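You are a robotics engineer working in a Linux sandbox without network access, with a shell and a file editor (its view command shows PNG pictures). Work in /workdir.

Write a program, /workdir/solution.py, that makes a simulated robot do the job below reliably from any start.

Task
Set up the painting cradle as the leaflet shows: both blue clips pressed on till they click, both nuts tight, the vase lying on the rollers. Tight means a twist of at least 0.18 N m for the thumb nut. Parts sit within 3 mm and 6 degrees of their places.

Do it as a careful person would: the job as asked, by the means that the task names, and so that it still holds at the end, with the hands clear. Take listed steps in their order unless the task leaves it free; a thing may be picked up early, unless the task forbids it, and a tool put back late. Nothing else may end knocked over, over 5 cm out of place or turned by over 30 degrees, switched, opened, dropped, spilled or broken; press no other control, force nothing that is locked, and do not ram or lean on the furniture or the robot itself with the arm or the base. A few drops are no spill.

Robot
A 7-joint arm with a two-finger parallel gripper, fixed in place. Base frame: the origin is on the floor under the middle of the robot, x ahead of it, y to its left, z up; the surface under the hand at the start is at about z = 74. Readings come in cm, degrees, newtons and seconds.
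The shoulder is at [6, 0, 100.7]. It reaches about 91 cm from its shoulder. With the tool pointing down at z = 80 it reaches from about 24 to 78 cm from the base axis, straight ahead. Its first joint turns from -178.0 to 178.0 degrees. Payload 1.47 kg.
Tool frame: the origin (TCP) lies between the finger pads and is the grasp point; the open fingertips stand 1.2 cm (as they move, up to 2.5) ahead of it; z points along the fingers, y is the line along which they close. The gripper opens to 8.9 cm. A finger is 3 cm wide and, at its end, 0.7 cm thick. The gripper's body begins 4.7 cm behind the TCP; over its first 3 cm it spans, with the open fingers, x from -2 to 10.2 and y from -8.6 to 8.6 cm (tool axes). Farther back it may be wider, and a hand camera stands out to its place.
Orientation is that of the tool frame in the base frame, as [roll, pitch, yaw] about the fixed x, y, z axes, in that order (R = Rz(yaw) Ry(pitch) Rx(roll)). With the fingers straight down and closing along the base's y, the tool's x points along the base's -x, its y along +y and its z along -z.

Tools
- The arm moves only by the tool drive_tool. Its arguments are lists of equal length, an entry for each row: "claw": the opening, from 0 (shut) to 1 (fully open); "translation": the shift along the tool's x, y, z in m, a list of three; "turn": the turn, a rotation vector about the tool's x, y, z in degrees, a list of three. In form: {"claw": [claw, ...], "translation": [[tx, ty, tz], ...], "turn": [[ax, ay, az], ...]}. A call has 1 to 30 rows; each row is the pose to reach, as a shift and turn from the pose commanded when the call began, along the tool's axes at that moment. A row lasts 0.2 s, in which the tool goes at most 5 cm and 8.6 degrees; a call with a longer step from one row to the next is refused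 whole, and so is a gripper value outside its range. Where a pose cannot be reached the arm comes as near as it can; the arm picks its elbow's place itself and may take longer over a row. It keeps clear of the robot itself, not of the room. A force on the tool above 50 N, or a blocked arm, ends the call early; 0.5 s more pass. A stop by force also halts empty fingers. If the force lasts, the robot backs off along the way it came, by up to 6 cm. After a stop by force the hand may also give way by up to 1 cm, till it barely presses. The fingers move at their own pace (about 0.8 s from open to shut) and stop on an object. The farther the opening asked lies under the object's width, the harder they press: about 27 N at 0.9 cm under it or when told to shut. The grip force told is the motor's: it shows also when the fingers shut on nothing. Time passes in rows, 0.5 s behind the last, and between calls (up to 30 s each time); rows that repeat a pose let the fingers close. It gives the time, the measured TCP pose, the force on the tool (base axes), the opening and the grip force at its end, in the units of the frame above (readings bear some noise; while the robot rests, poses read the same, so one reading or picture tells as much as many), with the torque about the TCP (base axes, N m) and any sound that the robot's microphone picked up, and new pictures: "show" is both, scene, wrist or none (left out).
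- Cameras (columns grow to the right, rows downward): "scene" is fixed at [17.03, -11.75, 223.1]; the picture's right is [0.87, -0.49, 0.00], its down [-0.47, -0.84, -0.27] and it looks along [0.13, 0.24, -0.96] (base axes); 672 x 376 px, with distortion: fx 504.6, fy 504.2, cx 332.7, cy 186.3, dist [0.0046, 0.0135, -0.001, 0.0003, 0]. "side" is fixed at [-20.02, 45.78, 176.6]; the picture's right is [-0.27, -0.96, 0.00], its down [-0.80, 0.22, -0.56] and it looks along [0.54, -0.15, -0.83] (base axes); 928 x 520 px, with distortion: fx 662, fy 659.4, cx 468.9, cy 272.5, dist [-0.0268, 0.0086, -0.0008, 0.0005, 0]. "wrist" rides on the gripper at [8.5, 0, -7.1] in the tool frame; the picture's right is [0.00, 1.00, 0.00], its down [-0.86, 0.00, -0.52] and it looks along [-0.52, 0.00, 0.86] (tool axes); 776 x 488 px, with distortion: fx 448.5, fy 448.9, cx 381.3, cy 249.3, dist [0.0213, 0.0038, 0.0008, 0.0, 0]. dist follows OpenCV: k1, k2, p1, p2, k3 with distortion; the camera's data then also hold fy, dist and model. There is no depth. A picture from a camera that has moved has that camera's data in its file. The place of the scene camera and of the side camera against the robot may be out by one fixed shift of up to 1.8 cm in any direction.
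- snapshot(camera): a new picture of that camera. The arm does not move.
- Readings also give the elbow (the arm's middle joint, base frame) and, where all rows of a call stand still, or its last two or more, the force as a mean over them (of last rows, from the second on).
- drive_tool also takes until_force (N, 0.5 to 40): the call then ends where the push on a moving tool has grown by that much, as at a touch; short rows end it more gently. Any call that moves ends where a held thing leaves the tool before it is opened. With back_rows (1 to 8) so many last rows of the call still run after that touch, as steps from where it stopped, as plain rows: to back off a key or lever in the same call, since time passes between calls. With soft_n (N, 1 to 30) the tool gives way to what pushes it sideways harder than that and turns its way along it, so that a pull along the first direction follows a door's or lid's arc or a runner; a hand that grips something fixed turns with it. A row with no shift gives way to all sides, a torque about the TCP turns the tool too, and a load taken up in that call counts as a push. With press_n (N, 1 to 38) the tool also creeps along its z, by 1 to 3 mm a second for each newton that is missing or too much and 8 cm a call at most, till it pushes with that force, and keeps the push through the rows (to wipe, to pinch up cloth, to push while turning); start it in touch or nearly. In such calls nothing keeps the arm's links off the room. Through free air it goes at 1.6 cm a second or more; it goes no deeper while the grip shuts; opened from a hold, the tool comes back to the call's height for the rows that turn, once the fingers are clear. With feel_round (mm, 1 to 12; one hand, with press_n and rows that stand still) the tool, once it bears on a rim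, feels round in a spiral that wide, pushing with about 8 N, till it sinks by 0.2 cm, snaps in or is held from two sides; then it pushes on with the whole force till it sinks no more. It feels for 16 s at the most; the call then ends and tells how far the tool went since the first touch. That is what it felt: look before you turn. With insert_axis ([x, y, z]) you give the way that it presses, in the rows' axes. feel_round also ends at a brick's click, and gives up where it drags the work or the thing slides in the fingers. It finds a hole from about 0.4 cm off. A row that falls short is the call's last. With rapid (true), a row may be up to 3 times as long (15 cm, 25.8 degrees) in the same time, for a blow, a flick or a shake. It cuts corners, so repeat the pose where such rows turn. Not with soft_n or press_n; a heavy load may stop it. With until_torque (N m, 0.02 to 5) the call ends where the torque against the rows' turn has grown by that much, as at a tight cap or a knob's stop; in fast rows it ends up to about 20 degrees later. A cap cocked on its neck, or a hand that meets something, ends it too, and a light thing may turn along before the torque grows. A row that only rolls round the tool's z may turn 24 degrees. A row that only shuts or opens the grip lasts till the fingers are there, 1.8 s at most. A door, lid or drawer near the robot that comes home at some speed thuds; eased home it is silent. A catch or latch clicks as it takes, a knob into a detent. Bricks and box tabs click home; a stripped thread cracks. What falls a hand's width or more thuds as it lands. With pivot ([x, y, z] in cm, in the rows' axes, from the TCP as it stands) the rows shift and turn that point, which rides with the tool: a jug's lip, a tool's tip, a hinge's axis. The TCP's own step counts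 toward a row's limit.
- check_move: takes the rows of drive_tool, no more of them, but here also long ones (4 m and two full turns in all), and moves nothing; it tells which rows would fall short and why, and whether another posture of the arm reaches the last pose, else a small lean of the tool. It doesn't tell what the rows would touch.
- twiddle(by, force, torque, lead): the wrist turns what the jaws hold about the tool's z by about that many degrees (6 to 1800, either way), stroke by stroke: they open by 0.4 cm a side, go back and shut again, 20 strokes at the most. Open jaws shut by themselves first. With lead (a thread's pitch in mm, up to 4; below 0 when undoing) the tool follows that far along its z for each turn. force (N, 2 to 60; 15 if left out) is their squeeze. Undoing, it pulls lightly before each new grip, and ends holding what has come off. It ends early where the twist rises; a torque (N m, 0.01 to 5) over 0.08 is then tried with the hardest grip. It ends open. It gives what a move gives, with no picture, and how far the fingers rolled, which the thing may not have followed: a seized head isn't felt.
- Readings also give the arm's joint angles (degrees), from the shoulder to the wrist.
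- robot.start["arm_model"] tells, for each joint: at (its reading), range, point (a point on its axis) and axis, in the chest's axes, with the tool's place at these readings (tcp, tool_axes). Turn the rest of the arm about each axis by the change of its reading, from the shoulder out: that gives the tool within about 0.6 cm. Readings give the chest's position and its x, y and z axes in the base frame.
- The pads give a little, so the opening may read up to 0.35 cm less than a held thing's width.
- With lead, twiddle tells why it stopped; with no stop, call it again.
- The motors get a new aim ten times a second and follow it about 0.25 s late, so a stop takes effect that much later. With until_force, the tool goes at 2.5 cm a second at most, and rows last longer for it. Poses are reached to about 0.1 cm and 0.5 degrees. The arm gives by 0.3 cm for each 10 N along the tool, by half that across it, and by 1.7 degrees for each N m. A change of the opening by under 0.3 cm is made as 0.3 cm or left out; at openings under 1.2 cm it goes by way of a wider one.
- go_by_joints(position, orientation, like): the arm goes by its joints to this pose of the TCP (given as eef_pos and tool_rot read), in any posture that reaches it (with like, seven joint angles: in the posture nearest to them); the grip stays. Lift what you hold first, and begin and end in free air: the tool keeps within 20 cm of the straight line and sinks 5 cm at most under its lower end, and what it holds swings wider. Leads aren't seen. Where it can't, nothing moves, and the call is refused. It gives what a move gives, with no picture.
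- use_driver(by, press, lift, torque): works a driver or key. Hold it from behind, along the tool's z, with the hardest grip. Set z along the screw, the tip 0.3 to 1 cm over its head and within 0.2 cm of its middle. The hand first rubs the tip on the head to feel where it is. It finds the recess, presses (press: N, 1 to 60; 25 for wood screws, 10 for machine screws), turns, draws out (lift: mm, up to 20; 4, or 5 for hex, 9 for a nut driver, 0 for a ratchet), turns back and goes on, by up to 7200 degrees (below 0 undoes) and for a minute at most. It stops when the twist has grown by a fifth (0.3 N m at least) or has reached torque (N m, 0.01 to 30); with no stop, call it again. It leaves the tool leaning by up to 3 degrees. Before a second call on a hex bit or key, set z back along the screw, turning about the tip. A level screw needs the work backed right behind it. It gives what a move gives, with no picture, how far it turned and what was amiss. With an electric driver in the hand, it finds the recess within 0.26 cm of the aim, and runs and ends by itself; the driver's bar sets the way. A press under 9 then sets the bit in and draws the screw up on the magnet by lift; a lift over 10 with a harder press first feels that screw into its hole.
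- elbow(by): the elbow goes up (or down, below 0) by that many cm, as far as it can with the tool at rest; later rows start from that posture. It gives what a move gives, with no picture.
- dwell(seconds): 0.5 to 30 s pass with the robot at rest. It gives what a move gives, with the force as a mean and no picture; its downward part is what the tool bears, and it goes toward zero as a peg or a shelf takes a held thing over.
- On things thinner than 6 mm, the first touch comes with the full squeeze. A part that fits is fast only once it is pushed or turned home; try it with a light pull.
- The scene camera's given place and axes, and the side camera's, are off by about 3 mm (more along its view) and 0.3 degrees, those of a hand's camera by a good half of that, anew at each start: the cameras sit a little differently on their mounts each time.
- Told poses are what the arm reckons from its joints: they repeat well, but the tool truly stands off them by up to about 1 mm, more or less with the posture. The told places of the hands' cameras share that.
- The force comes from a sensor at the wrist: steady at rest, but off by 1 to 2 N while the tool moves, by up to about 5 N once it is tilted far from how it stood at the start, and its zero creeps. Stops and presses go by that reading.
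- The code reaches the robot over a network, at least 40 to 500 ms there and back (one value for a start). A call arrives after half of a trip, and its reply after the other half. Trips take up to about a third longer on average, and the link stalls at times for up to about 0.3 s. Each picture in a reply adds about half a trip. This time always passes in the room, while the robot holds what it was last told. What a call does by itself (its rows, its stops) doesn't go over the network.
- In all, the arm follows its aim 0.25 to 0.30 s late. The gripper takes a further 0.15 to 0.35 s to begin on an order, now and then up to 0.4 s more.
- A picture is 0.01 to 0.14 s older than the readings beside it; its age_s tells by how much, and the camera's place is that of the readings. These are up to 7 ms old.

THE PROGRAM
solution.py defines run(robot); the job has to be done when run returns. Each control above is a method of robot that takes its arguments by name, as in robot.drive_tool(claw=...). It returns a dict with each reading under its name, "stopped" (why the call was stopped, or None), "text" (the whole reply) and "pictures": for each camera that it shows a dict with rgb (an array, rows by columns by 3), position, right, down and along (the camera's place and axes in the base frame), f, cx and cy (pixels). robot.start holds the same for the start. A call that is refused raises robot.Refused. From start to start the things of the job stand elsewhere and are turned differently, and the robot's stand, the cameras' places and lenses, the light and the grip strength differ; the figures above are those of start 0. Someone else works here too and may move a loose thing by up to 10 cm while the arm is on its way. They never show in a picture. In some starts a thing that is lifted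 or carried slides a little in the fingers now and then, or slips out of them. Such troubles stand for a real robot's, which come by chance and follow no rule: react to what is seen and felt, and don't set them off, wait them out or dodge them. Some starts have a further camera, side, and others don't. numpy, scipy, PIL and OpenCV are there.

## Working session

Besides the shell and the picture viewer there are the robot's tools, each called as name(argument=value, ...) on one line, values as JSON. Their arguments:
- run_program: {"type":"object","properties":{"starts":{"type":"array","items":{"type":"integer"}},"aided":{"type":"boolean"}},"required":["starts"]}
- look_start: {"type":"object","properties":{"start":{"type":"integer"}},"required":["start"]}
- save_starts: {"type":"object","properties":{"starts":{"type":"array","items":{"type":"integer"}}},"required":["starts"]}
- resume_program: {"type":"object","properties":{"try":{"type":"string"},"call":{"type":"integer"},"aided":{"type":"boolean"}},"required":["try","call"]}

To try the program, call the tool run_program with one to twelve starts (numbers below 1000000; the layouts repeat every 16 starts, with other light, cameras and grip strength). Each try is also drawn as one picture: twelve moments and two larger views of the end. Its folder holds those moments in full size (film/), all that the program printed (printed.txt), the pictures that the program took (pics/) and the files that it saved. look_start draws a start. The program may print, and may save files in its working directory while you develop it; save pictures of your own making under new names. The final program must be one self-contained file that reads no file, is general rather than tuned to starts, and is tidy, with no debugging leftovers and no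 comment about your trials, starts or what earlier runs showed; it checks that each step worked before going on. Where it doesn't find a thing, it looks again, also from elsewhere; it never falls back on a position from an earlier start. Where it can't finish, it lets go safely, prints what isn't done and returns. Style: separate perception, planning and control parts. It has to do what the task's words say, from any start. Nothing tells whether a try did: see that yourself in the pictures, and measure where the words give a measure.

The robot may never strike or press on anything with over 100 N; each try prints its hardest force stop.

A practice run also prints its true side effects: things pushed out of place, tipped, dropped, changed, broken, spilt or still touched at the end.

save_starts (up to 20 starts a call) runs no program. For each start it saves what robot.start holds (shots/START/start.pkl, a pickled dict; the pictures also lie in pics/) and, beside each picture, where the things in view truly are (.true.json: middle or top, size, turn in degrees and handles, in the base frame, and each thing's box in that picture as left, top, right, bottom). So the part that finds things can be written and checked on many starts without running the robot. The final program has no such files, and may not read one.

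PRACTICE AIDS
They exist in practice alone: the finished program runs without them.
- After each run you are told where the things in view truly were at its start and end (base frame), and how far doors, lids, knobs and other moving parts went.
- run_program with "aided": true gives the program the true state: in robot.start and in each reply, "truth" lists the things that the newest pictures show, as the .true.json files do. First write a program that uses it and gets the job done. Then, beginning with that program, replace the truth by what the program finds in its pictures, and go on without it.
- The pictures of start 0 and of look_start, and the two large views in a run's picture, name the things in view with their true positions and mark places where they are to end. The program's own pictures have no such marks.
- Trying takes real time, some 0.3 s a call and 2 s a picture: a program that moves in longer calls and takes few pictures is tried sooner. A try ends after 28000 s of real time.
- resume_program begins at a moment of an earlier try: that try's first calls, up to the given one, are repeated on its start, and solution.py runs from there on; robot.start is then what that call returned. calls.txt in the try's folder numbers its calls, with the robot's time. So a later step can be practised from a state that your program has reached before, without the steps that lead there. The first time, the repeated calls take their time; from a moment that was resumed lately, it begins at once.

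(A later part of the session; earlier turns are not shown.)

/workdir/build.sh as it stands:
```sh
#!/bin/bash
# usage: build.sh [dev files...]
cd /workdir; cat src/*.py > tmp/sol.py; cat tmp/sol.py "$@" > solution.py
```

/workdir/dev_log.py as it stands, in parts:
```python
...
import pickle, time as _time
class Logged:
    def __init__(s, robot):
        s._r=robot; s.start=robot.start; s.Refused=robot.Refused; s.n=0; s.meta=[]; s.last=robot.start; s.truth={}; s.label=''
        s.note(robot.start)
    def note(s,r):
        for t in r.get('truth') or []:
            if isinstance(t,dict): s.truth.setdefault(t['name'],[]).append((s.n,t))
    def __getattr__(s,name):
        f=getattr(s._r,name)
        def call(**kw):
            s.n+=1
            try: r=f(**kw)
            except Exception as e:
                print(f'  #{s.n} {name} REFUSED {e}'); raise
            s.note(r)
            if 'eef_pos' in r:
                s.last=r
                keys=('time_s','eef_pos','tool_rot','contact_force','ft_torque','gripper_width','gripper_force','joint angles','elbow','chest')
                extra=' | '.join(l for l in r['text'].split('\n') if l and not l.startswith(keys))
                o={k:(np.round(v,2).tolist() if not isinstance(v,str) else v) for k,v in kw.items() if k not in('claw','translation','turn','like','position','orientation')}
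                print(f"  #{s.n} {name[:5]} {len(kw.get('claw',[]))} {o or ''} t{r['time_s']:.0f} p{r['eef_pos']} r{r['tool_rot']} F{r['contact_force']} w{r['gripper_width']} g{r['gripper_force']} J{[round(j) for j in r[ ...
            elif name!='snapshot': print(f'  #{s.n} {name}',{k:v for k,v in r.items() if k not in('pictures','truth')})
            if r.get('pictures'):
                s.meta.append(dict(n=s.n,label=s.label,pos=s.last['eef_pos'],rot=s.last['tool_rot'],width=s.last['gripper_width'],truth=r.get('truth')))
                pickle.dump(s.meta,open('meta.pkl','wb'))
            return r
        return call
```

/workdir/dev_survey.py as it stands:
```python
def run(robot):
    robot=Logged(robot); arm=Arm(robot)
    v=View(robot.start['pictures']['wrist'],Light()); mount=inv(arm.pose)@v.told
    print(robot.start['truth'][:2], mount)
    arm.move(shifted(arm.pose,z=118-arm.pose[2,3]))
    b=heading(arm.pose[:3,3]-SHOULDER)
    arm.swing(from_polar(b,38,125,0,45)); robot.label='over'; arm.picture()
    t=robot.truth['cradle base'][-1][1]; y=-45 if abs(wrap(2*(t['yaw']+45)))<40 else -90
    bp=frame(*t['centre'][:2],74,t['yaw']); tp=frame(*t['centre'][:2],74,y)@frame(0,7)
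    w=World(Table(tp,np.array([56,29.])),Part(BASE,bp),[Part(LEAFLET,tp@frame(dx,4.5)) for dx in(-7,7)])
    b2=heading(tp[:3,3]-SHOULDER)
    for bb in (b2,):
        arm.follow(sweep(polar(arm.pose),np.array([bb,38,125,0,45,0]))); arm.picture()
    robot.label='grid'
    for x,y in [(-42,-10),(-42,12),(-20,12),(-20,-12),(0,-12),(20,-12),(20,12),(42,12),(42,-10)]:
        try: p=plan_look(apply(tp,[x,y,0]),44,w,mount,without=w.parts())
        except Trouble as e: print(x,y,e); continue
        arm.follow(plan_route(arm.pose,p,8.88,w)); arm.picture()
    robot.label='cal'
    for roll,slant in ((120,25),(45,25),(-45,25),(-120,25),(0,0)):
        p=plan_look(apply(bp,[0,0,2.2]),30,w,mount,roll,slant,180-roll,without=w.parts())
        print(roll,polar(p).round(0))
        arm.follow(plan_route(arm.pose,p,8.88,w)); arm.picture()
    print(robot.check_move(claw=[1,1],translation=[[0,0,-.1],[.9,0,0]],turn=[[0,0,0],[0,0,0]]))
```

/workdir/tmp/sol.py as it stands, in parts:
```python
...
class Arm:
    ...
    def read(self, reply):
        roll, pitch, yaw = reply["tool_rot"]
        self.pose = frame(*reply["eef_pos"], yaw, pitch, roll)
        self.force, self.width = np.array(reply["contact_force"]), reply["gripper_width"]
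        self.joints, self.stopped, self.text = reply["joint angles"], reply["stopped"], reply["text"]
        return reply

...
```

View /workdir/tmp/a.png

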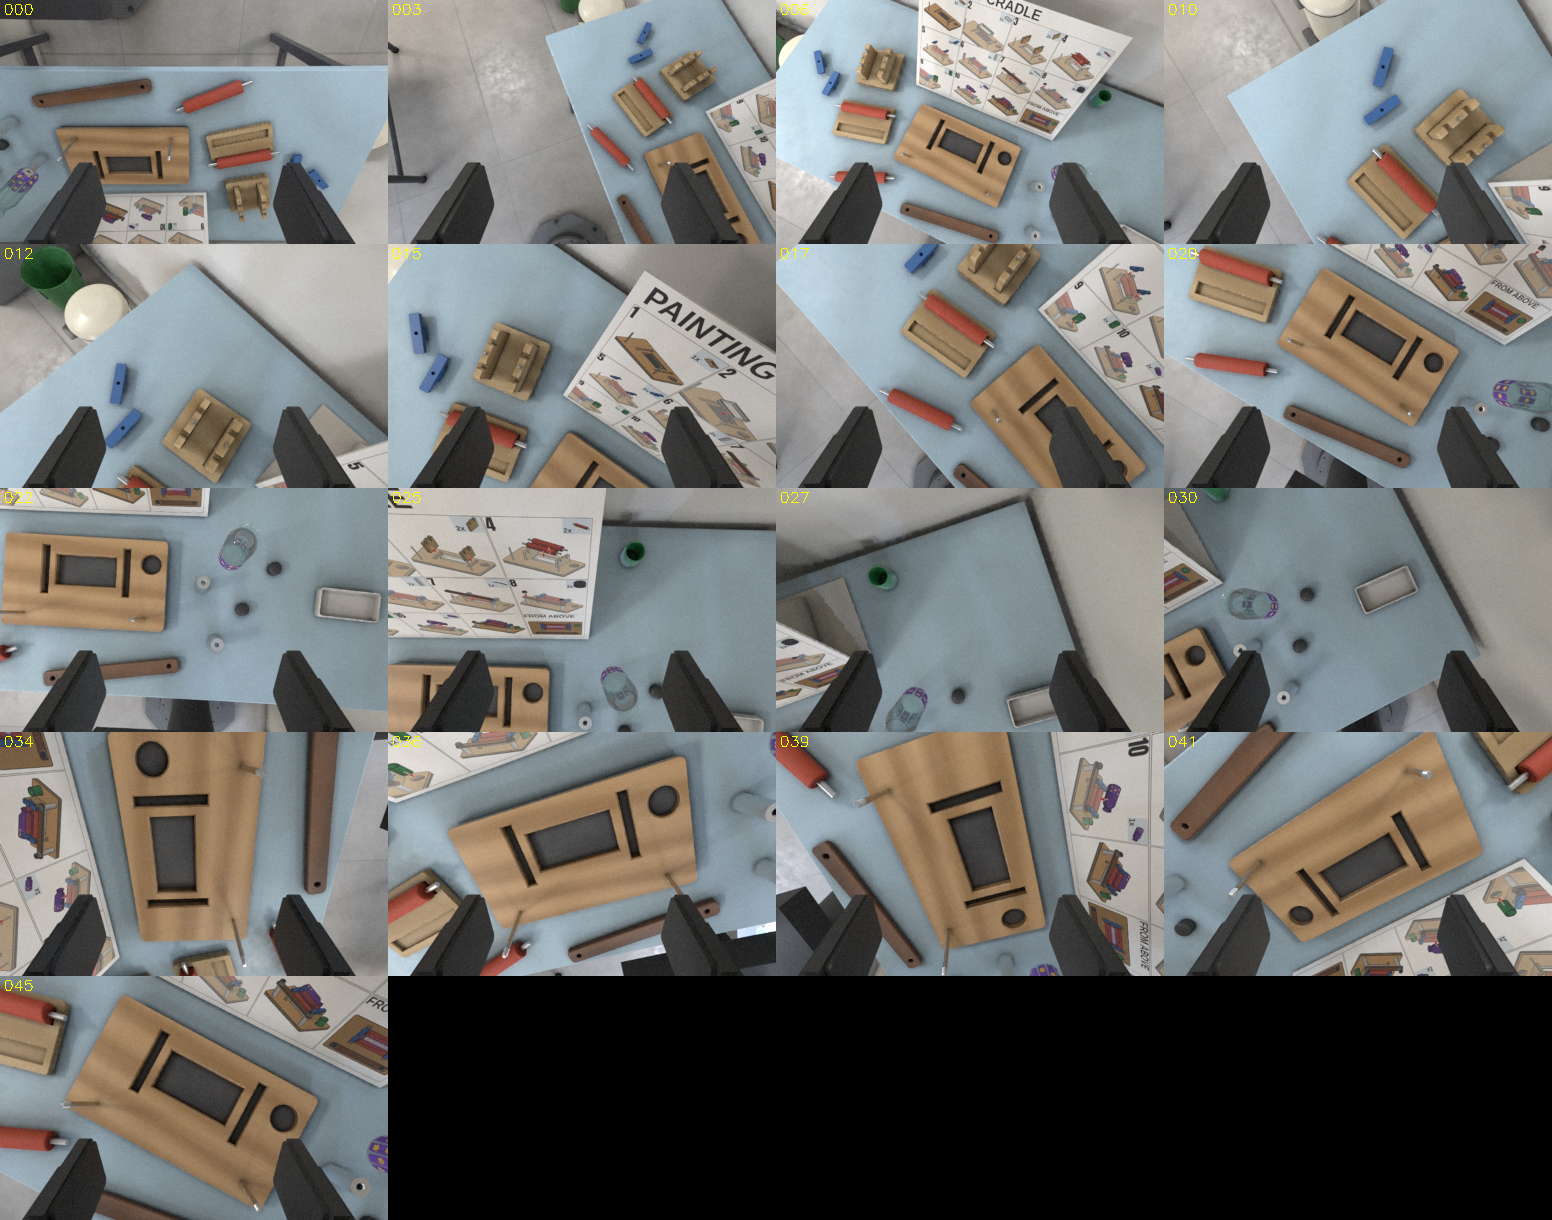

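```bash
cd /workdir && python - <<'E'
s=open('dev_log.py').read()
s=s.replace("class Logged:","_log=open('log.txt','w',buffering=1); _print=print\ndef print(*a,**k): _print(*a,file=_log)\nclass Logged:")
s=s.replace("""l for l in r['text'].split('\\n') if l and not l.startswith(keys))""","""l for l in r['text'].split('\\n') if l and not l.startswith(keys+('joints allow','mean force')))""")
s=s.replace("rot=s.last['tool_rot'],","rot=s.last['tool_rot'],cam=r['pictures'].get('wrist',{}).get('position'),")
open('dev_log.py','w').write(s)
s=open('dev_survey.py').read()
s=s[:s.index("    print(robot.check_move")]
open('dev_survey.py','w').write(s)
E
./build.sh dev_log.py dev_survey.py
```

```text
(no output)
```

run_program(starts=[17,21,22,23,24,25,26,27,28,29,30,31], aided=true)

```text
start 17: the program ran to its end; ended at 67 s after 35 calls; force stops 0; side effects: none; picture: runs/007_start17/film.png
truly, at the start (base frame, cm): cradle base middle [42.4, 31.1, 79.0], turned -45.0 degrees; drip pan middle [66.2, 18.4, 74.9], turned -33.0 degrees; slotted cheek middle [25.1, 67.7, 78.0], turned -41.0 degrees; rubber roller middle [21.3, 47.5, 76.2], turned -45.0 degrees; rest pillar middle [79.6, 19.0, 76.9], turned -146.0 degrees; slotted cheek middle [29.6, 63.7, 78.0], turned -41.0 degrees; rubber roller middle [16.0, 42.3, 75.4], turned 127.0 degrees; rest pillar middle [62.0, 13.0, 76.9], turned -24.0 degrees; hand rest middle [23.9, 24.3, 74.6], turned 137.0 degrees; brush cup middle [71.2, 3.6, 76.4], turned -16.0 degrees; half painted vase middle [71.4, -8.8, 80.0], turned 127.0 degrees; keeper clip middle [16.5, 77.9, 74.9], turned 18.0 degrees; thumb nut middle [42.2, 11.1, 74.9], turned -176.0 degrees; keeper clip middle [2.7, 50.8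, 74.9], turned -104.0 degrees; thumb nut middle [78.7, 5.3, 74.9], turned 80.0 degrees
truly, at the end (base frame, cm): cradle base middle [42.4, 31.1, 79.0], turned -45.0 degrees; drip pan middle [66.2, 18.4, 74.9], turned -33.0 degrees; slotted cheek middle [25.1, 67.7, 78.0], turned -41.0 degrees; rubber roller middle [21.3, 47.5, 76.2], turned -45.0 degrees; rest pillar middle [79.6, 19.0, 76.9], turned -146.0 degrees; slotted cheek middle [29.6, 63.7, 78.0], turned -41.0 degrees; rubber roller middle [16.0, 42.3, 75.4], turned 127.0 degrees; rest pillar middle [62.0, 13.0, 76.9], turned -24.0 degrees; hand rest middle [23.9, 24.3, 74.6], turned 137.0 degrees; brush cup middle [71.2, 3.6, 76.4], turned -16.0 degrees; half painted vase middle [71.4, -8.8, 80.0], turned 127.0 degrees; keeper clip middle [16.5, 77.9, 74.9], turned 18.0 degrees; thumb nut middle [42.2, 11.1, 74.9], turned -176.0 degrees; keeper clip middle [2.7, 50.8, 74.9], turned -104.0 degrees; thumb nut middle [78.7, 5.3, 74.9], turned 80.0 degrees; leaflet middle [60.0, 48.7, 87.3], turned -45.0 degrees

start 21: the program ran to its end; ended at 69 s after 35 calls; force stops 0; side effects: none; picture: runs/007_start21/film.png
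truly, at the start (base frame, cm): cradle base middle [46.0, 27.6, 79.0], turned -45.0 degrees; drip pan middle [77.4, 6.4, 74.9], turned 19.0 degrees; slotted cheek middle [32.5, 60.8, 78.0], turned -45.0 degrees; rubber roller middle [21.8, 41.1, 76.2], turned -31.0 degrees; rest pillar middle [57.1, 9.0, 76.9], turned -166.0 degrees; slotted cheek middle [36.8, 56.6, 78.0], turned -45.0 degrees; rubber roller middle [26.8, 68.7, 75.4], turned 29.0 degrees; rest pillar middle [57.5, 2.0, 76.9], turned 147.0 degrees; hand rest middle [31.3, 18.3, 74.6], turned -39.0 degrees; brush cup middle [59.9, -3.2, 76.4], turned -29.0 degrees; half painted vase middle [81.3, 18.7, 80.0], turned 129.0 degrees; keeper clip middle [10.1, 38.2, 74.9], turned 55.0 degrees; thumb nut middle [63.1, 6.4, 74.9], turned -72.0 degrees; keeper clip middle [11.2, 59.3, 74.9], turned 114.0 degrees; thumb nut middle [46.8, 7.8, 74.9], turned 161.0 degrees; leaflet middle [61.8, 43.7, 87.3], turned -38.0 degrees
truly, at the end (base frame, cm): cradle base middle [46.0, 27.6, 79.0], turned -45.0 degrees; drip pan middle [77.4, 6.4, 74.9], turned 19.0 degrees; slotted cheek middle [32.5, 60.8, 78.0], turned -45.0 degrees; rubber roller middle [21.8, 41.1, 76.2], turned -31.0 degrees; rest pillar middle [57.1, 9.0, 76.9], turned -166.0 degrees; slotted cheek middle [36.8, 56.6, 78.0], turned -45.0 degrees; rubber roller middle [26.8, 68.7, 75.4], turned 29.0 degrees; rest pillar middle [57.5, 2.0, 76.9], turned 147.0 degrees; hand rest middle [31.3, 18.3, 74.6], turned -39.0 degrees; brush cup middle [59.9, -3.2, 76.4], turned -29.0 degrees; half painted vase middle [81.3, 18.7, 80.0], turned 129.0 degrees; keeper clip middle [10.1, 38.2, 74.9], turned 55.0 degrees; thumb nut middle [63.1, 6.4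, 74.9], turned -72.0 degrees; keeper clip middle [11.2, 59.3, 74.9], turned 114.0 degrees; thumb nut middle [46.8, 7.8, 74.9], turned 161.0 degrees; leaflet middle [61.8, 43.7, 87.3], turned -38.0 degrees

start 22: the program ran to its end; ended at 80 s after 36 calls; force stops 0; side effects: none; picture: runs/007_start22/film.png
truly, at the start (base frame, cm): cradle base middle [37.7, 40.8, 79.0], turned 127.0 degrees; drip pan middle [62.9, 7.3, 74.9], turned 130.0 degrees; slotted cheek middle [21.7, 74.1, 78.0], turned -21.0 degrees; rubber roller middle [2.5, 55.6, 75.4], turned 159.0 degrees; rest pillar middle [69.6, 32.9, 76.9], turned -98.0 degrees; slotted cheek middle [27.3, 71.9, 78.0], turned -21.0 degrees; rubber roller middle [18.9, 59.9, 76.2], turned -46.0 degrees; rest pillar middle [54.4, 17.6, 76.9], turned -133.0 degrees; hand rest middle [18.4, 35.4, 74.6], turned -64.0 degrees; brush cup middle [32.1, 21.2, 76.4], turned 134.0 degrees; half painted vase middle [47.8, 13.9, 80.0], turned 77.0 degrees; keeper clip middle [6.8, 80.1, 74.9], turned -135.0 degrees; thumb nut middle [53.1, 25.7, 74.9], turned 49.0 degrees; keeper clip middle [5.6, 67.8, 74.9], turned -19.0 degrees; thumb nut middle [60.2, 22.9, 74.9], turned -146.0 degrees; leaflet middle [52.9, 55.8, 87.3], turned -45.0 degrees
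truly, at the end (base frame, cm): cradle base middle [37.7, 40.8, 79.0], turned 127.0 degrees; drip pan middle [62.9, 7.3, 74.9], turned 130.0 degrees; slotted cheek middle [21.7, 74.1, 78.0], turned -21.0 degrees; rubber roller middle [2.5, 55.6, 75.4], turned 159.0 degrees; rest pillar middle [69.6, 32.9, 76.9], turned -98.0 degrees; slotted cheek middle [27.3, 71.9, 78.0], turned -21.0 degrees; rubber roller middle [18.9, 59.9, 76.2], turned -46.0 degrees; rest pillar middle [54.4, 17.6, 76.9], turned -133.0 degrees; hand rest middle [18.4, 35.4, 74.6], turned -64.0 degrees; brush cup middle [32.1, 21.2, 76.4], turned 134.0 degrees; half painted vase middle [47.8, 13.9, 80.0], turned 77.0 degrees; keeper clip middle [6.8, 80.1, 74.9], turned -135.0 degrees; thumb nut middle [53.1, 25.7, 74.9], turned 49.0 degrees; keeper clip middle [5.6, 67.8, 74.9], turned -19.0 degrees; thumb nut middle [60.2, 22.9, 74.9], turned -146.0 degrees; leaflet middle [52.9, 55.8, 87.3], turned -45.0 degrees

start 23: the program crashed; ended at 2 s after 2 calls; force stops 0; side effects: none; picture: runs/007_start23/film.png
truly, at the start (base frame, cm): cradle base middle [47.0, 2.0, 79.0], turned -90.0 degrees; drip pan middle [35.7, -23.9, 74.9], turned -8.0 degrees; slotted cheek middle [61.0, 35.0, 78.0], turned -90.0 degrees; rubber roller middle [50.5, 50.0, 75.4], turned -20.0 degrees; rest pillar middle [27.6, -7.9, 76.9], turned 134.0 degrees; slotted cheek middle [61.0, 29.0, 78.0], turned -90.0 degrees; rubber roller middle [48.0, 30.9, 76.2], turned -109.0 degrees; rest pillar middle [56.1, -37.6, 76.9], turned -28.0 degrees; hand rest middle [32.8, 3.8, 74.6], turned -89.0 degrees; brush cup middle [73.7, -28.5, 76.4], turned 8.0 degrees; half painted vase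 middle [52.0, -22.2, 80.0], turned -5.0 degrees; keeper clip middle [30.8, 22.4, 74.9], turned 14.0 degrees; thumb nut middle [46.4, -34.7, 74.9], turned 12.0 degrees; keeper clip middle [63.0, 44.5, 74.9], turned -10.0 degrees; thumb nut middle [32.7, -37.1, 74.9], turned -161.0 degrees
truly, at the end (base frame, cm): cradle base middle [47.0, 2.0, 79.0], turned -90.0 degrees; drip pan middle [35.7, -23.9, 74.9], turned -8.0 degrees; slotted cheek middle [61.0, 35.0, 78.0], turned -90.0 degrees; rubber roller middle [50.5, 50.0, 75.4], turned -20.0 degrees; rest pillar middle [27.6, -7.9, 76.9], turned 134.0 degrees; slotted cheek middle [61.0, 29.0, 78.0], turned -90.0 degrees; rubber roller middle [48.0, 30.9, 76.2], turned -109.0 degrees; rest pillar middle [56.1, -37.6, 76.9], turned -28.0 degrees; hand rest middle [32.8, 3.8, 74.6], turned -89.0 degrees; brush cup middle [73.7, -28.5, 76.4], turned 8.0 degrees; half painted vase middle [52.0, -22.2, 80.0], turned -5.0 degrees; keeper clip middle [30.8, 22.4, 74.9], turned 14.0 degrees; thumb nut middle [46.4, -34.7, 74.9], turned 12.0 degrees; keeper clip middle [63.0, 44.5, 74.9], turned -10.0 degrees; thumb nut middle [32.7, -37.1, 74.9], turned -161.0 degrees
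Traceback (most recent call last):
  File "solution.py", line 1002, in run
    arm.swing(from_polar(b,38,125,0,45)); robot.label='over'; arm.picture()
    ~~~~~~~~~^^^^^^^^^^^^^^^^^^^^^^^^^^^
  File "solution.py", line 952, in swing
    self.read(self.robot.go_by_joints(position=pose[:3, 3].tolist(), orientation=orientation.tolist(),
              ~~~~~~~~~~~~~~~~~~~~~~~^^^^^^^^^^^^^^^^^^^^^^^^^^^^^^^^^^^^^^^^^^^^^^^^^^^^^^^^^^^^^^^^^
  File "solution.py", line 980, in call
    try: r=f(**kw)
           ~^^^^^^
Refused: it found no way there; nothing moved

start 24: the program ran to its end; ended at 74 s after 36 calls; force stops 0; side effects: none; picture: runs/007_start24/film.png
truly, at the start (base frame, cm): cradle base middle [38.9, 34.7, 79.0], turned -45.0 degrees; drip pan middle [57.3, 20.4, 74.9], turned -56.0 degrees; slotted cheek middle [25.4, 67.1, 78.0], turned -44.0 degrees; rubber roller middle [-1.9, 64.6, 75.4], turned -131.0 degrees; rest pillar middle [28.4, 18.8, 76.9], turned -140.0 degrees; slotted cheek middle [29.8, 62.9, 78.0], turned -44.0 degrees; rubber roller middle [11.5, 41.0, 75.4], turned 146.0 degrees; rest pillar middle [52.9, 37.1, 76.9], turned -92.0 degrees; hand rest middle [29.8, 25.0, 74.6], turned -41.0 degrees; brush cup middle [73.6, 8.8, 76.4], turned -173.0 degrees; half painted vase middle [72.9, 24.4, 80.0], turned 174.0 degrees; keeper clip middle [13.4, 71.0, 74.9], turned -53.0 degrees; thumb nut middle [46.3, 9.4, 74.9], turned 149.0 degrees; keeper clip middle [24.0, 78.3, 74.9], turned 19.0 degrees; thumb nut middle [48.0, 15.8, 74.9], turned -174.0 degrees; roller holder middle [19.8, 53.0, 74.7], turned -45.0 degrees
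truly, at the end (base frame, cm): cradle base middle [38.9, 34.7, 79.0], turned -45.0 degrees; drip pan middle [57.3, 20.4, 74.9], turned -56.0 degrees; slotted cheek middle [25.4, 67.1, 78.0], turned -44.0 degrees; rubber roller middle [-1.9, 64.6, 75.4], turned -131.0 degrees; rest pillar middle [28.4, 18.8, 76.9], turned -140.0 degrees; slotted cheek middle [29.8, 62.9, 78.0], turned -44.0 degrees; rubber roller middle [11.5, 41.0, 75.4], turned 146.0 degrees; rest pillar middle [52.9, 37.1, 76.9], turned -92.0 degrees; hand rest middle [29.8, 25.0, 74.6], turned -41.0 degrees; brush cup middle [73.6, 8.8, 76.4], turned -173.0 degrees; half painted vase middle [72.9, 24.4, 80.0], turned 174.0 degrees; keeper clip middle [13.4, 71.0, 74.9], turned -53.0 degrees; thumb nut middle [46.3, 9.4, 74.9], turned 149.0 degrees; keeper clip middle [24.0, 78.3, 74.9], turned 19.0 degrees; thumb nut middle [48.0, 15.8, 74.9], turned -174.0 degrees; leaflet middle [56.5, 52.2, 87.3], turned -45.0 degrees

start 25: the program ran to its end; ended at 67 s after 35 calls; force stops 0; side effects: none; picture: runs/007_start25/film.png
truly, at the start (base frame, cm): cradle base middle [53.0, 27.6, 79.0], turned -45.0 degrees; drip pan middle [64.9, 7.0, 74.9], turned -148.0 degrees; slotted cheek middle [37.5, 64.6, 78.0], turned -39.0 degrees; rubber roller middle [18.4, 67.9, 75.4], turned -131.0 degrees; rest pillar middle [73.9, 17.2, 76.9], turned -111.0 degrees; slotted cheek middle [42.2, 60.9, 78.0], turned -39.0 degrees; rubber roller middle [35.3, 45.9, 76.2], turned -72.0 degrees; rest pillar middle [51.1, 3.6, 76.9], turned -35.0 degrees; hand rest middle [44.9, 16.1, 74.6], turned -44.0 degrees; brush cup middle [70.7, 1.1, 76.4], turned 28.0 degrees; half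 painted vase middle [79.2, -5.3, 80.0], turned -90.0 degrees; keeper clip middle [10.3, 48.5, 74.9], turned 147.0 degrees; thumb nut middle [38.8, 11.7, 74.9], turned 171.0 degrees; keeper clip middle [27.0, 30.8, 74.9], turned 12.0 degrees; thumb nut middle [81.3, 17.0, 74.9], turned 30.0 degrees
truly, at the end (base frame, cm): cradle base middle [53.0, 27.6, 79.0], turned -45.0 degrees; drip pan middle [64.9, 7.0, 74.9], turned -148.0 degrees; slotted cheek middle [37.5, 64.6, 78.0], turned -39.0 degrees; rubber roller middle [18.4, 67.9, 75.4], turned -131.0 degrees; rest pillar middle [73.9, 17.2, 76.9], turned -111.0 degrees; slotted cheek middle [42.2, 60.9, 78.0], turned -39.0 degrees; rubber roller middle [35.3, 45.9, 76.2], turned -72.0 degrees; rest pillar middle [51.1, 3.6, 76.9], turned -35.0 degrees; hand rest middle [44.9, 16.1, 74.6], turned -44.0 degrees; brush cup middle [70.7, 1.1, 76.4], turned 28.0 degrees; half painted vase middle [79.2, -5.3, 80.0], turned -90.0 degrees; keeper clip middle [10.3, 48.5, 74.9], turned 147.0 degrees; thumb nut middle [38.8, 11.7, 74.9], turned 171.0 degrees; keeper clip middle [27.0, 30.8, 74.9], turned 12.0 degrees; thumb nut middle [81.3, 17.0, 74.9], turned 30.0 degrees; leaflet middle [69.3, 44.1, 87.3], turned -42.0 degrees

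start 26: the program ran to its end; ended at 64 s after 35 calls; force stops 0; side effects: none; picture: runs/007_start26/film.png
truly, at the start (base frame, cm): cradle base middle [49.1, -2.1, 79.0], turned 86.0 degrees; drip pan middle [34.9, -35.0, 74.9], turned 85.0 degrees; slotted cheek middle [62.6, 28.3, 78.0], turned -89.0 degrees; rubber roller middle [43.7, 23.5, 76.2], turned -90.0 degrees; rest pillar middle [44.4, -47.9, 76.9], turned -177.0 degrees; slotted cheek middle [62.6, 22.3, 78.0], turned -89.0 degrees; rubber roller middle [34.9, 22.5, 75.4], turned -80.0 degrees; rest pillar middle [33.1, -17.3, 76.9], turned -120.0 degrees; hand rest middle [32.9, -0.9, 74.6], turned -99.0 degrees; brush cup middle [45.8, -24.2, 76.4], turned 94.0 degrees; half painted vase middle [48.3, -36.0, 80.0], turned 143.0 degrees; keeper clip middle [49.6, 38.8, 74.9], turned -48.0 degrees; thumb nut middle [35.7, -24.6, 74.9], turned -96.0 degrees; keeper clip middle [35.2, 42.0, 74.9], turned 30.0 degrees; thumb nut middle [56.5, -34.9, 74.9], turned 21.0 degrees
truly, at the end (base frame, cm): cradle base middle [49.1, -2.1, 79.0], turned 86.0 degrees; drip pan middle [34.9, -35.0, 74.9], turned 85.0 degrees; slotted cheek middle [62.6, 28.3, 78.0], turned -89.0 degrees; rubber roller middle [43.7, 23.5, 76.2], turned -90.0 degrees; rest pillar middle [44.4, -47.9, 76.9], turned -177.0 degrees; slotted cheek middle [62.6, 22.3, 78.0], turned -89.0 degrees; rubber roller middle [34.9, 22.5, 75.4], turned -80.0 degrees; rest pillar middle [33.1, -17.3, 76.9], turned -120.0 degrees; hand rest middle [32.9, -0.9, 74.6], turned -99.0 degrees; brush cup middle [45.8, -24.2, 76.4], turned 94.0 degrees; half painted vase middle [48.3, -36.0, 80.0], turned 143.0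 degrees; keeper clip middle [49.6, 38.8, 74.9], turned -48.0 degrees; thumb nut middle [35.7, -24.6, 74.9], turned -96.0 degrees; keeper clip middle [35.2, 42.0, 74.9], turned 30.0 degrees; thumb nut middle [56.5, -34.9, 74.9], turned 21.0 degrees; leaflet middle [71.9, -3.0, 87.3], turned -90.0 degrees

start 27: the program ran to its end; ended at 76 s after 36 calls; force stops 0; side effects: none; picture: runs/007_start27/film.png
truly, at the start (base frame, cm): cradle base middle [42.4, 38.2, 79.0], turned -45.0 degrees; drip pan middle [67.5, -1.5, 74.9], turned 89.0 degrees; slotted cheek middle [31.8, 76.6, 78.0], turned -44.0 degrees; rubber roller middle [14.0, 47.9, 75.4], turned 78.0 degrees; rest pillar middle [80.6, 25.0, 76.9], turned -6.0 degrees; slotted cheek middle [36.1, 72.5, 78.0], turned -44.0 degrees; rubber roller middle [26.7, 59.5, 76.2], turned -43.0 degrees; rest pillar middle [51.8, 12.1, 76.9], turned 114.0 degrees; hand rest middle [30.7, 29.6, 74.6], turned -52.0 degrees; brush cup middle [45.6, 15.5, 76.4], turned 49.0 degrees; half painted vase middle [84.5, 16.1, 80.0], turned 133.0 degrees; keeper clip middle [12.7, 64.3, 74.9], turned -47.0 degrees; thumb nut middle [58.1, 22.6, 74.9], turned -12.0 degrees; keeper clip middle [4.1, 57.1, 74.9], turned 16.0 degrees; thumb nut middle [55.8, 4.7, 74.9], turned 56.0 degrees; roller holder middle [24.8, 57.4, 74.7], turned -43.0 degrees
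truly, at the end (base frame, cm): cradle base middle [42.4, 38.2, 79.0], turned -45.0 degrees; drip pan middle [67.5, -1.5, 74.9], turned 89.0 degrees; slotted cheek middle [31.8, 76.6, 78.0], turned -44.0 degrees; rubber roller middle [14.0, 47.9, 75.4], turned 78.0 degrees; rest pillar middle [80.6, 25.0, 76.9], turned -6.0 degrees; slotted cheek middle [36.1, 72.5, 78.0], turned -44.0 degrees; rubber roller middle [26.7, 59.5, 76.2], turned -43.0 degrees; rest pillar middle [51.8, 12.1, 76.9], turned 114.0 degrees; hand rest middle [30.7, 29.6, 74.6], turned -52.0 degrees; brush cup middle [45.6, 15.5, 76.4], turned 49.0 degrees; half painted vase middle [84.5, 16.1, 80.0], turned 133.0 degrees; keeper clip middle [12.7, 64.3, 74.9], turned -47.0 degrees; thumb nut middle [58.1, 22.6, 74.9], turned -12.0 degrees; keeper clip middle [4.1, 57.1, 74.9], turned 16.0 degrees; thumb nut middle [55.8, 4.7, 74.9], turned 56.0 degrees; leaflet middle [59.2, 55.4, 87.3], turned -48.0 degrees

start 28: the program crashed; ended at 2 s after 2 calls; force stops 0; side effects: none; picture: runs/007_start28/film.png
truly, at the start (base frame, cm): cradle base middle [57.0, 2.0, 79.0], turned -90.0 degrees; drip pan middle [59.9, -42.3, 74.9], turned -5.0 degrees; slotted cheek middle [72.0, 34.0, 78.0], turned -85.0 degrees; rubber roller middle [54.3, 27.2, 76.2], turned -94.0 degrees; rest pillar middle [43.9, -20.7, 76.9], turned -3.0 degrees; slotted cheek middle [72.5, 28.0, 78.0], turned -85.0 degrees; rubber roller middle [51.3, 55.4, 75.4], turned 158.0 degrees; rest pillar middle [48.2, -29.6, 76.9], turned -30.0 degrees; hand rest middle [44.5, 5.8, 74.6], turned -92.0 degrees; brush cup middle [61.3, -21.0, 76.4], turned -72.0 degrees; half painted vase middle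 [74.0, -33.4, 80.0], turned -54.0 degrees; keeper clip middle [57.0, 42.1, 74.9], turned -150.0 degrees; thumb nut middle [69.0, -9.7, 74.9], turned 72.0 degrees; keeper clip middle [45.9, 40.6, 74.9], turned 107.0 degrees; thumb nut middle [52.9, -31.8, 74.9], turned 5.0 degrees
truly, at the end (base frame, cm): cradle base middle [57.0, 2.0, 79.0], turned -90.0 degrees; drip pan middle [59.9, -42.3, 74.9], turned -5.0 degrees; slotted cheek middle [72.0, 34.0, 78.0], turned -85.0 degrees; rubber roller middle [54.3, 27.2, 76.2], turned -94.0 degrees; rest pillar middle [43.9, -20.7, 76.9], turned -3.0 degrees; slotted cheek middle [72.5, 28.0, 78.0], turned -85.0 degrees; rubber roller middle [51.3, 55.4, 75.4], turned 158.0 degrees; rest pillar middle [48.2, -29.6, 76.9], turned -30.0 degrees; hand rest middle [44.5, 5.8, 74.6], turned -92.0 degrees; brush cup middle [61.3, -21.0, 76.4], turned -72.0 degrees; half painted vase middle [74.0, -33.4, 80.0], turned -54.0 degrees; keeper clip middle [57.0, 42.1, 74.9], turned -150.0 degrees; thumb nut middle [69.0, -9.7, 74.9], turned 72.0 degrees; keeper clip middle [45.9, 40.6, 74.9], turned 107.0 degrees; thumb nut middle [52.9, -31.8, 74.9], turned 5.0 degrees
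Traceback (most recent call last):
  File "solution.py", line 1002, in run
    arm.swing(from_polar(b,38,125,0,45)); robot.label='over'; arm.picture()
    ~~~~~~~~~^^^^^^^^^^^^^^^^^^^^^^^^^^^
  File "solution.py", line 952, in swing
    self.read(self.robot.go_by_joints(position=pose[:3, 3].tolist(), orientation=orientation.tolist(),
              ~~~~~~~~~~~~~~~~~~~~~~~^^^^^^^^^^^^^^^^^^^^^^^^^^^^^^^^^^^^^^^^^^^^^^^^^^^^^^^^^^^^^^^^^
  File "solution.py", line 980, in call
    try: r=f(**kw)
           ~^^^^^^
Refused: it found no way there; nothing moved

start 29: the program ran to its end; ended at 72 s after 36 calls; force stops 0; side effects: none; picture: runs/007_start29/film.png
truly, at the start (base frame, cm): cradle base middle [52.0, 2.0, 79.0], turned -90.0 degrees; drip pan middle [53.2, -42.5, 74.9], turned 167.0 degrees; slotted cheek middle [69.3, 31.0, 78.0], turned -82.0 degrees; rubber roller middle [37.1, 39.6, 75.4], turned -112.0 degrees; rest pillar middle [37.8, -23.5, 76.9], turned -128.0 degrees; slotted cheek middle [70.2, 25.1, 78.0], turned -82.0 degrees; rubber roller middle [55.4, 33.1, 76.2], turned -93.0 degrees; rest pillar middle [55.3, -33.4, 76.9], turned -55.0 degrees; hand rest middle [34.6, 8.8, 74.6], turned -95.0 degrees; brush cup middle [36.2, -33.7, 76.4], turned -16.0 degrees; half painted vase middle [44.3, -19.9, 80.0], turned 3.0 degrees; keeper clip middle [74.2, 43.1, 74.9], turned -74.0 degrees; thumb nut middle [61.1, -35.7, 74.9], turned -175.0 degrees; keeper clip middle [43.7, 21.6, 74.9], turned -90.0 degrees; thumb nut middle [51.6, -27.5, 74.9], turned -21.0 degrees
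truly, at the end (base frame, cm): cradle base middle [52.0, 2.0, 79.0], turned -90.0 degrees; drip pan middle [53.2, -42.5, 74.9], turned 167.0 degrees; slotted cheek middle [69.3, 31.0, 78.0], turned -82.0 degrees; rubber roller middle [37.1, 39.6, 75.4], turned -112.0 degrees; rest pillar middle [37.8, -23.5, 76.9], turned -128.0 degrees; slotted cheek middle [70.2, 25.1, 78.0], turned -82.0 degrees; rubber roller middle [55.4, 33.1, 76.2], turned -93.0 degrees; rest pillar middle [55.3, -33.4, 76.9], turned -55.0 degrees; hand rest middle [34.6, 8.8, 74.6], turned -95.0 degrees; brush cup middle [36.2, -33.7, 76.4], turned -16.0 degrees; half painted vase middle [44.3, -19.9, 80.0], turned 3.0 degrees; keeper clip middle [74.2, 43.1, 74.9], turned -74.0 degrees; thumb nut middle [61.1, -35.7, 74.9], turned -175.0 degrees; keeper clip middle [43.7, 21.6, 74.9], turned -90.0 degrees; thumb nut middle [51.6, -27.5, 74.9], turned -21.0 degrees; leaflet middle [74.5, -4.2, 87.3], turned -89.0 degrees

start 30: the program ran to its end; ended at 72 s after 35 calls; force stops 0; side effects: none; picture: runs/007_start30/film.png
truly, at the start (base frame, cm): cradle base middle [42.4, 31.1, 79.0], turned -45.0 degrees; drip pan middle [85.6, 20.7, 74.9], turned 168.0 degrees; slotted cheek middle [29.7, 67.4, 78.0], turned -33.0 degrees; rubber roller middle [24.3, 78.5, 75.4], turned 56.0 degrees; rest pillar middle [86.7, 4.0, 76.9], turned -150.0 degrees; slotted cheek middle [34.7, 64.2, 78.0], turned -33.0 degrees; rubber roller middle [25.0, 51.7, 76.2], turned -42.0 degrees; rest pillar middle [41.6, 9.0, 76.9], turned -15.0 degrees; hand rest middle [24.9, 26.6, 74.6], turned -57.0 degrees; brush cup middle [59.9, 15.6, 76.4], turned 145.0 degrees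; half painted vase middle [69.3, 15.0, 80.0], turned 60.0 degrees; keeper clip middle [-1.7, 63.0, 74.9], turned 65.0 degrees; thumb nut middle [47.6, 10.5, 74.9], turned 68.0 degrees; keeper clip middle [6.3, 58.1, 74.9], turned -40.0 degrees; thumb nut middle [64.8, -6.5, 74.9], turned -172.0 degrees; leaflet middle [57.2, 47.3, 87.3], turned -44.0 degrees
truly, at the end (base frame, cm): cradle base middle [42.4, 31.1, 79.0], turned -45.0 degrees; drip pan middle [85.6, 20.7, 74.9], turned 168.0 degrees; slotted cheek middle [29.7, 67.4, 78.0], turned -33.0 degrees; rubber roller middle [24.3, 78.5, 75.4], turned 56.0 degrees; rest pillar middle [86.7, 4.0, 76.9], turned -150.0 degrees; slotted cheek middle [34.7, 64.2, 78.0], turned -33.0 degrees; rubber roller middle [25.0, 51.7, 76.2], turned -42.0 degrees; rest pillar middle [41.6, 9.0, 76.9], turned -15.0 degrees; hand rest middle [24.9, 26.6, 74.6], turned -57.0 degrees; brush cup middle [59.9, 15.6, 76.4], turned 145.0 degrees; half painted vase middle [69.3, 15.0, 80.0], turned 60.0 degrees; keeper clip middle [-1.7, 63.0, 74.9], turned 65.0 degrees; thumb nut middle [47.6, 10.5, 74.9], turned 68.0 degrees; keeper clip middle [6.3, 58.1, 74.9], turned -40.0 degrees; thumb nut middle [64.8, -6.5, 74.9], turned -172.0 degrees; leaflet middle [57.2, 47.3, 87.3], turned -44.0 degrees

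start 31: the program ran to its end; ended at 68 s after 36 calls; force stops 0; side effects: none; picture: runs/007_start31/film.png
truly, at the start (base frame, cm): cradle base middle [42.4, 38.2, 79.0], turned -45.0 degrees; drip pan middle [69.6, 8.0, 74.9], turned 48.0 degrees; slotted cheek middle [29.3, 75.9, 78.0], turned -47.0 degrees; rubber roller middle [17.4, 49.7, 75.4], turned -59.0 degrees; rest pillar middle [79.9, 37.1, 76.9], turned 90.0 degrees; slotted cheek middle [33.4, 71.6, 78.0], turned -47.0 degrees; rubber roller middle [26.4, 58.9, 76.2], turned -44.0 degrees; rest pillar middle [40.8, 21.9, 76.9], turned -11.0 degrees; hand rest middle [24.0, 30.7, 74.6], turned 132.0 degrees; brush cup middle [69.2, 19.2, 76.4], turned 171.0 degrees; half painted vase middle [64.7, 28.4, 80.0], turned 38.0 degrees; keeper clip middle [13.1, 69.8, 74.9], turned 142.0 degrees; thumb nut middle [54.0, 43.5, 74.9], turned -27.0 degrees; keeper clip middle [4.0, 73.0, 74.9], turned 52.0 degrees; thumb nut middle [58.6, 19.8, 74.9], turned -171.0 degrees; roller holder middle [24.5, 56.9, 74.7], turned -44.0 degrees
truly, at the end (base frame, cm): cradle base middle [42.4, 38.2, 79.0], turned -45.0 degrees; drip pan middle [69.6, 8.0, 74.9], turned 48.0 degrees; slotted cheek middle [29.3, 75.9, 78.0], turned -47.0 degrees; rubber roller middle [17.4, 49.7, 75.4], turned -59.0 degrees; rest pillar middle [79.9, 37.1, 76.9], turned 90.0 degrees; slotted cheek middle [33.4, 71.6, 78.0], turned -47.0 degrees; rubber roller middle [26.4, 58.9, 76.2], turned -44.0 degrees; rest pillar middle [40.8, 21.9, 76.9], turned -11.0 degrees; hand rest middle [24.0, 30.7, 74.6], turned 132.0 degrees; brush cup middle [69.2, 19.2, 76.4], turned 171.0 degrees; half painted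 vase middle [64.7, 28.4, 80.0], turned 38.0 degrees; keeper clip middle [13.1, 69.8, 74.9], turned 142.0 degrees; thumb nut middle [54.0, 43.5, 74.9], turned -27.0 degrees; keeper clip middle [4.0, 73.0, 74.9], turned 52.0 degrees; thumb nut middle [58.6, 19.8, 74.9], turned -171.0 degrees; leaflet middle [60.0, 55.8, 87.3], turned -45.0 degrees
```

```bash
cd /workdir; for s in 23 28; do cut -c1-250 runs/007_start$s/log.txt | tail -3; done; grep -h "#1 \|#2 " runs/007_start{17,21,22,24,25,26,27,29,30,31}/log.txt | cut -c1-160; ls runs/007_start17/pics | head -20 | tr '\n' ' '; du -sh runs
```

```text
 [ 0.00000000e+00  0.00000000e+00  0.00000000e+00  1.00000000e+00]]
  #1 drive 3  t1 p[42.49, -27.85, 117.98] r[-180.0, 0.1, -180.0] F[0.0, 0.2, -0.2] w8.9 g0.0 J[-34, 1, -3, 81, 0, 98, 143] 
  #2 go_by_joints REFUSED it found no way there; nothing moved
 [ 0.00000000e+00  0.00000000e+00  0.00000000e+00  1.00000000e+00]]
  #1 drive 4  t2 p[44.11, -29.97, 117.98] r[-180.0, 0.1, 180.0] F[-0.1, 0.0, -0.3] w8.88 g0.2 J[-35, 6, -3, 74, 0, 100, 142] 
  #2 go_by_joints REFUSED it found no way there; nothing moved
  #1 drive 4  t1 p[40.96, 11.51, 118.06] r[-180.0, 0.1, -179.9] F[0.0, -0.1, 0.0] w8.88 g0.0 J[81, -28, -43, 98, -19, 102, -143] 
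  #2 go_by 0  t5 p[42.08, 11.83, 125.0] r[-179.9, -44.8, 18.1] F[0.8, -1.4, -0.8] w8.88 g0.0 J[18, -46, 0, 128, 0, 53, 0] 
  #1 drive 4  t2 p[38.65, 25.34, 117.96] r[-179.8, 0.0, -180.0] F[-0.3, -0.3, -0.1] w8.88 g0.0 J[41, -8, -3, 91, -1, 98, -142] 
  #2 go_by 0  t5 p[36.02, 23.29, 125.02] r[179.7, -44.9, 37.9] F[-0.8, -0.2, 0.2] w8.88 g0.1 J[37, -46, 0, 128, 0, 53, 0] 
  #1 drive 4  t2 p[45.69, 18.82, 118.09] r[179.9, 0.1, 179.9] F[0.4, -0.2, 0.0] w8.88 g0.1 J[104, -12, -68, 85, -11, 99, -145] 
  #2 go_by 0  t6 p[40.32, 16.3, 124.95] r[-179.9, -45.0, 25.3] F[0.1, -0.3, 0.3] w8.88 g0.0 J[25, -47, 0, 129, 0, 53, 0] 
  #1 drive 4  t2 p[19.3, 30.61, 117.98] r[180.0, 0.0, -179.9] F[-0.1, -0.1, 0.3] w8.89 g0.1 J[65, -24, 1, 104, 0, 99, -114] 
  #2 go_by 0  t5 p[21.12, 34.83, 125.0] r[-179.9, -44.9, 66.3] F[0.3, -0.3, 0.3] w8.89 g0.1 J[65, -47, 1, 128, 1, 53, -1] 
  #1 drive 2  t1 p[37.88, 9.71, 118.05] r[179.9, 0.1, -179.9] F[-0.1, 0.1, -0.2] w8.88 g0.0 J[83, -37, -39, 103, -23, 106, -137] 
  #2 go_by 0  t5 p[42.36, 11.11, 125.02] r[-180.0, -45.0, 16.9] F[1.6, -1.0, -0.6] w8.88 g0.0 J[17, -47, 0, 129, 0, 53, 0] 
  #1 drive 2  t1 p[37.57, -11.2, 118.02] r[-179.9, 0.0, -179.9] F[0.0, -0.2, -0.1] w8.89 g0.0 J[-86, -36, 40, 103, 23, 105, 134] 
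  #2 go_by 0  t4 p[41.79, -12.65, 125.03] r[-179.9, -44.8, -19.8] F[0.0, -0.2, 0.1] w8.89 g0.2 J[-19, -46, 0, 128, -1, 53, 1] 
  #1 drive 5  t2 p[18.78, 46.16, 117.96] r[179.9, 0.0, 180.0] F[0.1, -0.1, -0.1] w8.87 g0.0 J[72, 5, 3, 76, 0, 99, -105] 
  #2 go_by 0  t5 p[16.1, 36.64, 124.97] r[179.7, -45.1, 74.7] F[0.0, 0.1, 0.0] w8.87 g0.1 J[74, -47, 1, 129, 0, 53, 0] 
  #1 drive 2  t1 p[38.08, -6.38, 118.07] r[-179.9, 0.1, 179.9] F[0.1, -0.2, -0.1] w8.88 g0.1 J[-98, -50, 42, 102, 35, 115, 128] 
  #2 go_by 0  t5 p[43.3, -7.41, 124.97] r[179.6, -45.1, -10.9] F[0.3, -0.1, 0.1] w8.88 g0.1 J[-11, -47, 0, 129, 0, 53, 0] 
  #1 drive 4  t2 p[43.51, 24.73, 118.02] r[179.9, 0.0, -179.9] F[-0.2, 0.1, -0.5] w8.88 g0.1 J[33, -1, 0, 83, 0, 98, -147] 
  #2 go_by 0  t5 p[37.7, 20.9, 124.96] r[-179.9, -44.9, 33.4] F[0.2, -0.3, -0.1] w8.88 g0.1 J[33, -47, 0, 129, 1, 53, -1] 
  #1 drive 4  t2 p[5.61, 42.07, 117.89] r[180.0, 0.0, 180.0] F[0.1, 0.0, -0.4] w8.87 g0.2 J[89, -7, 1, 90, 0, 98, -90] 
  #2 go_by 0  t4 p[5.63, 37.99, 124.99] r[-180.0, -45.0, 90.5] F[0.8, 0.2, 0.3] w8.87 g0.1 J[92, -47, -1, 129, -1, 53, 1] 
000_scene.json 000_scene.png 000_side.json 000_side.png 000_wrist.json 000_wrist.png 004_wrist.json 004_wrist.png 006_wrist.json 006_wrist.png 009_wrist.json 009_wrist.png 011_wrist.json 011_wrist.png 014_wrist.json 014_wrist.png 016_wrist.json 016_wrist.png 019_wrist.json 019_wrist.png 286M	runs
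```

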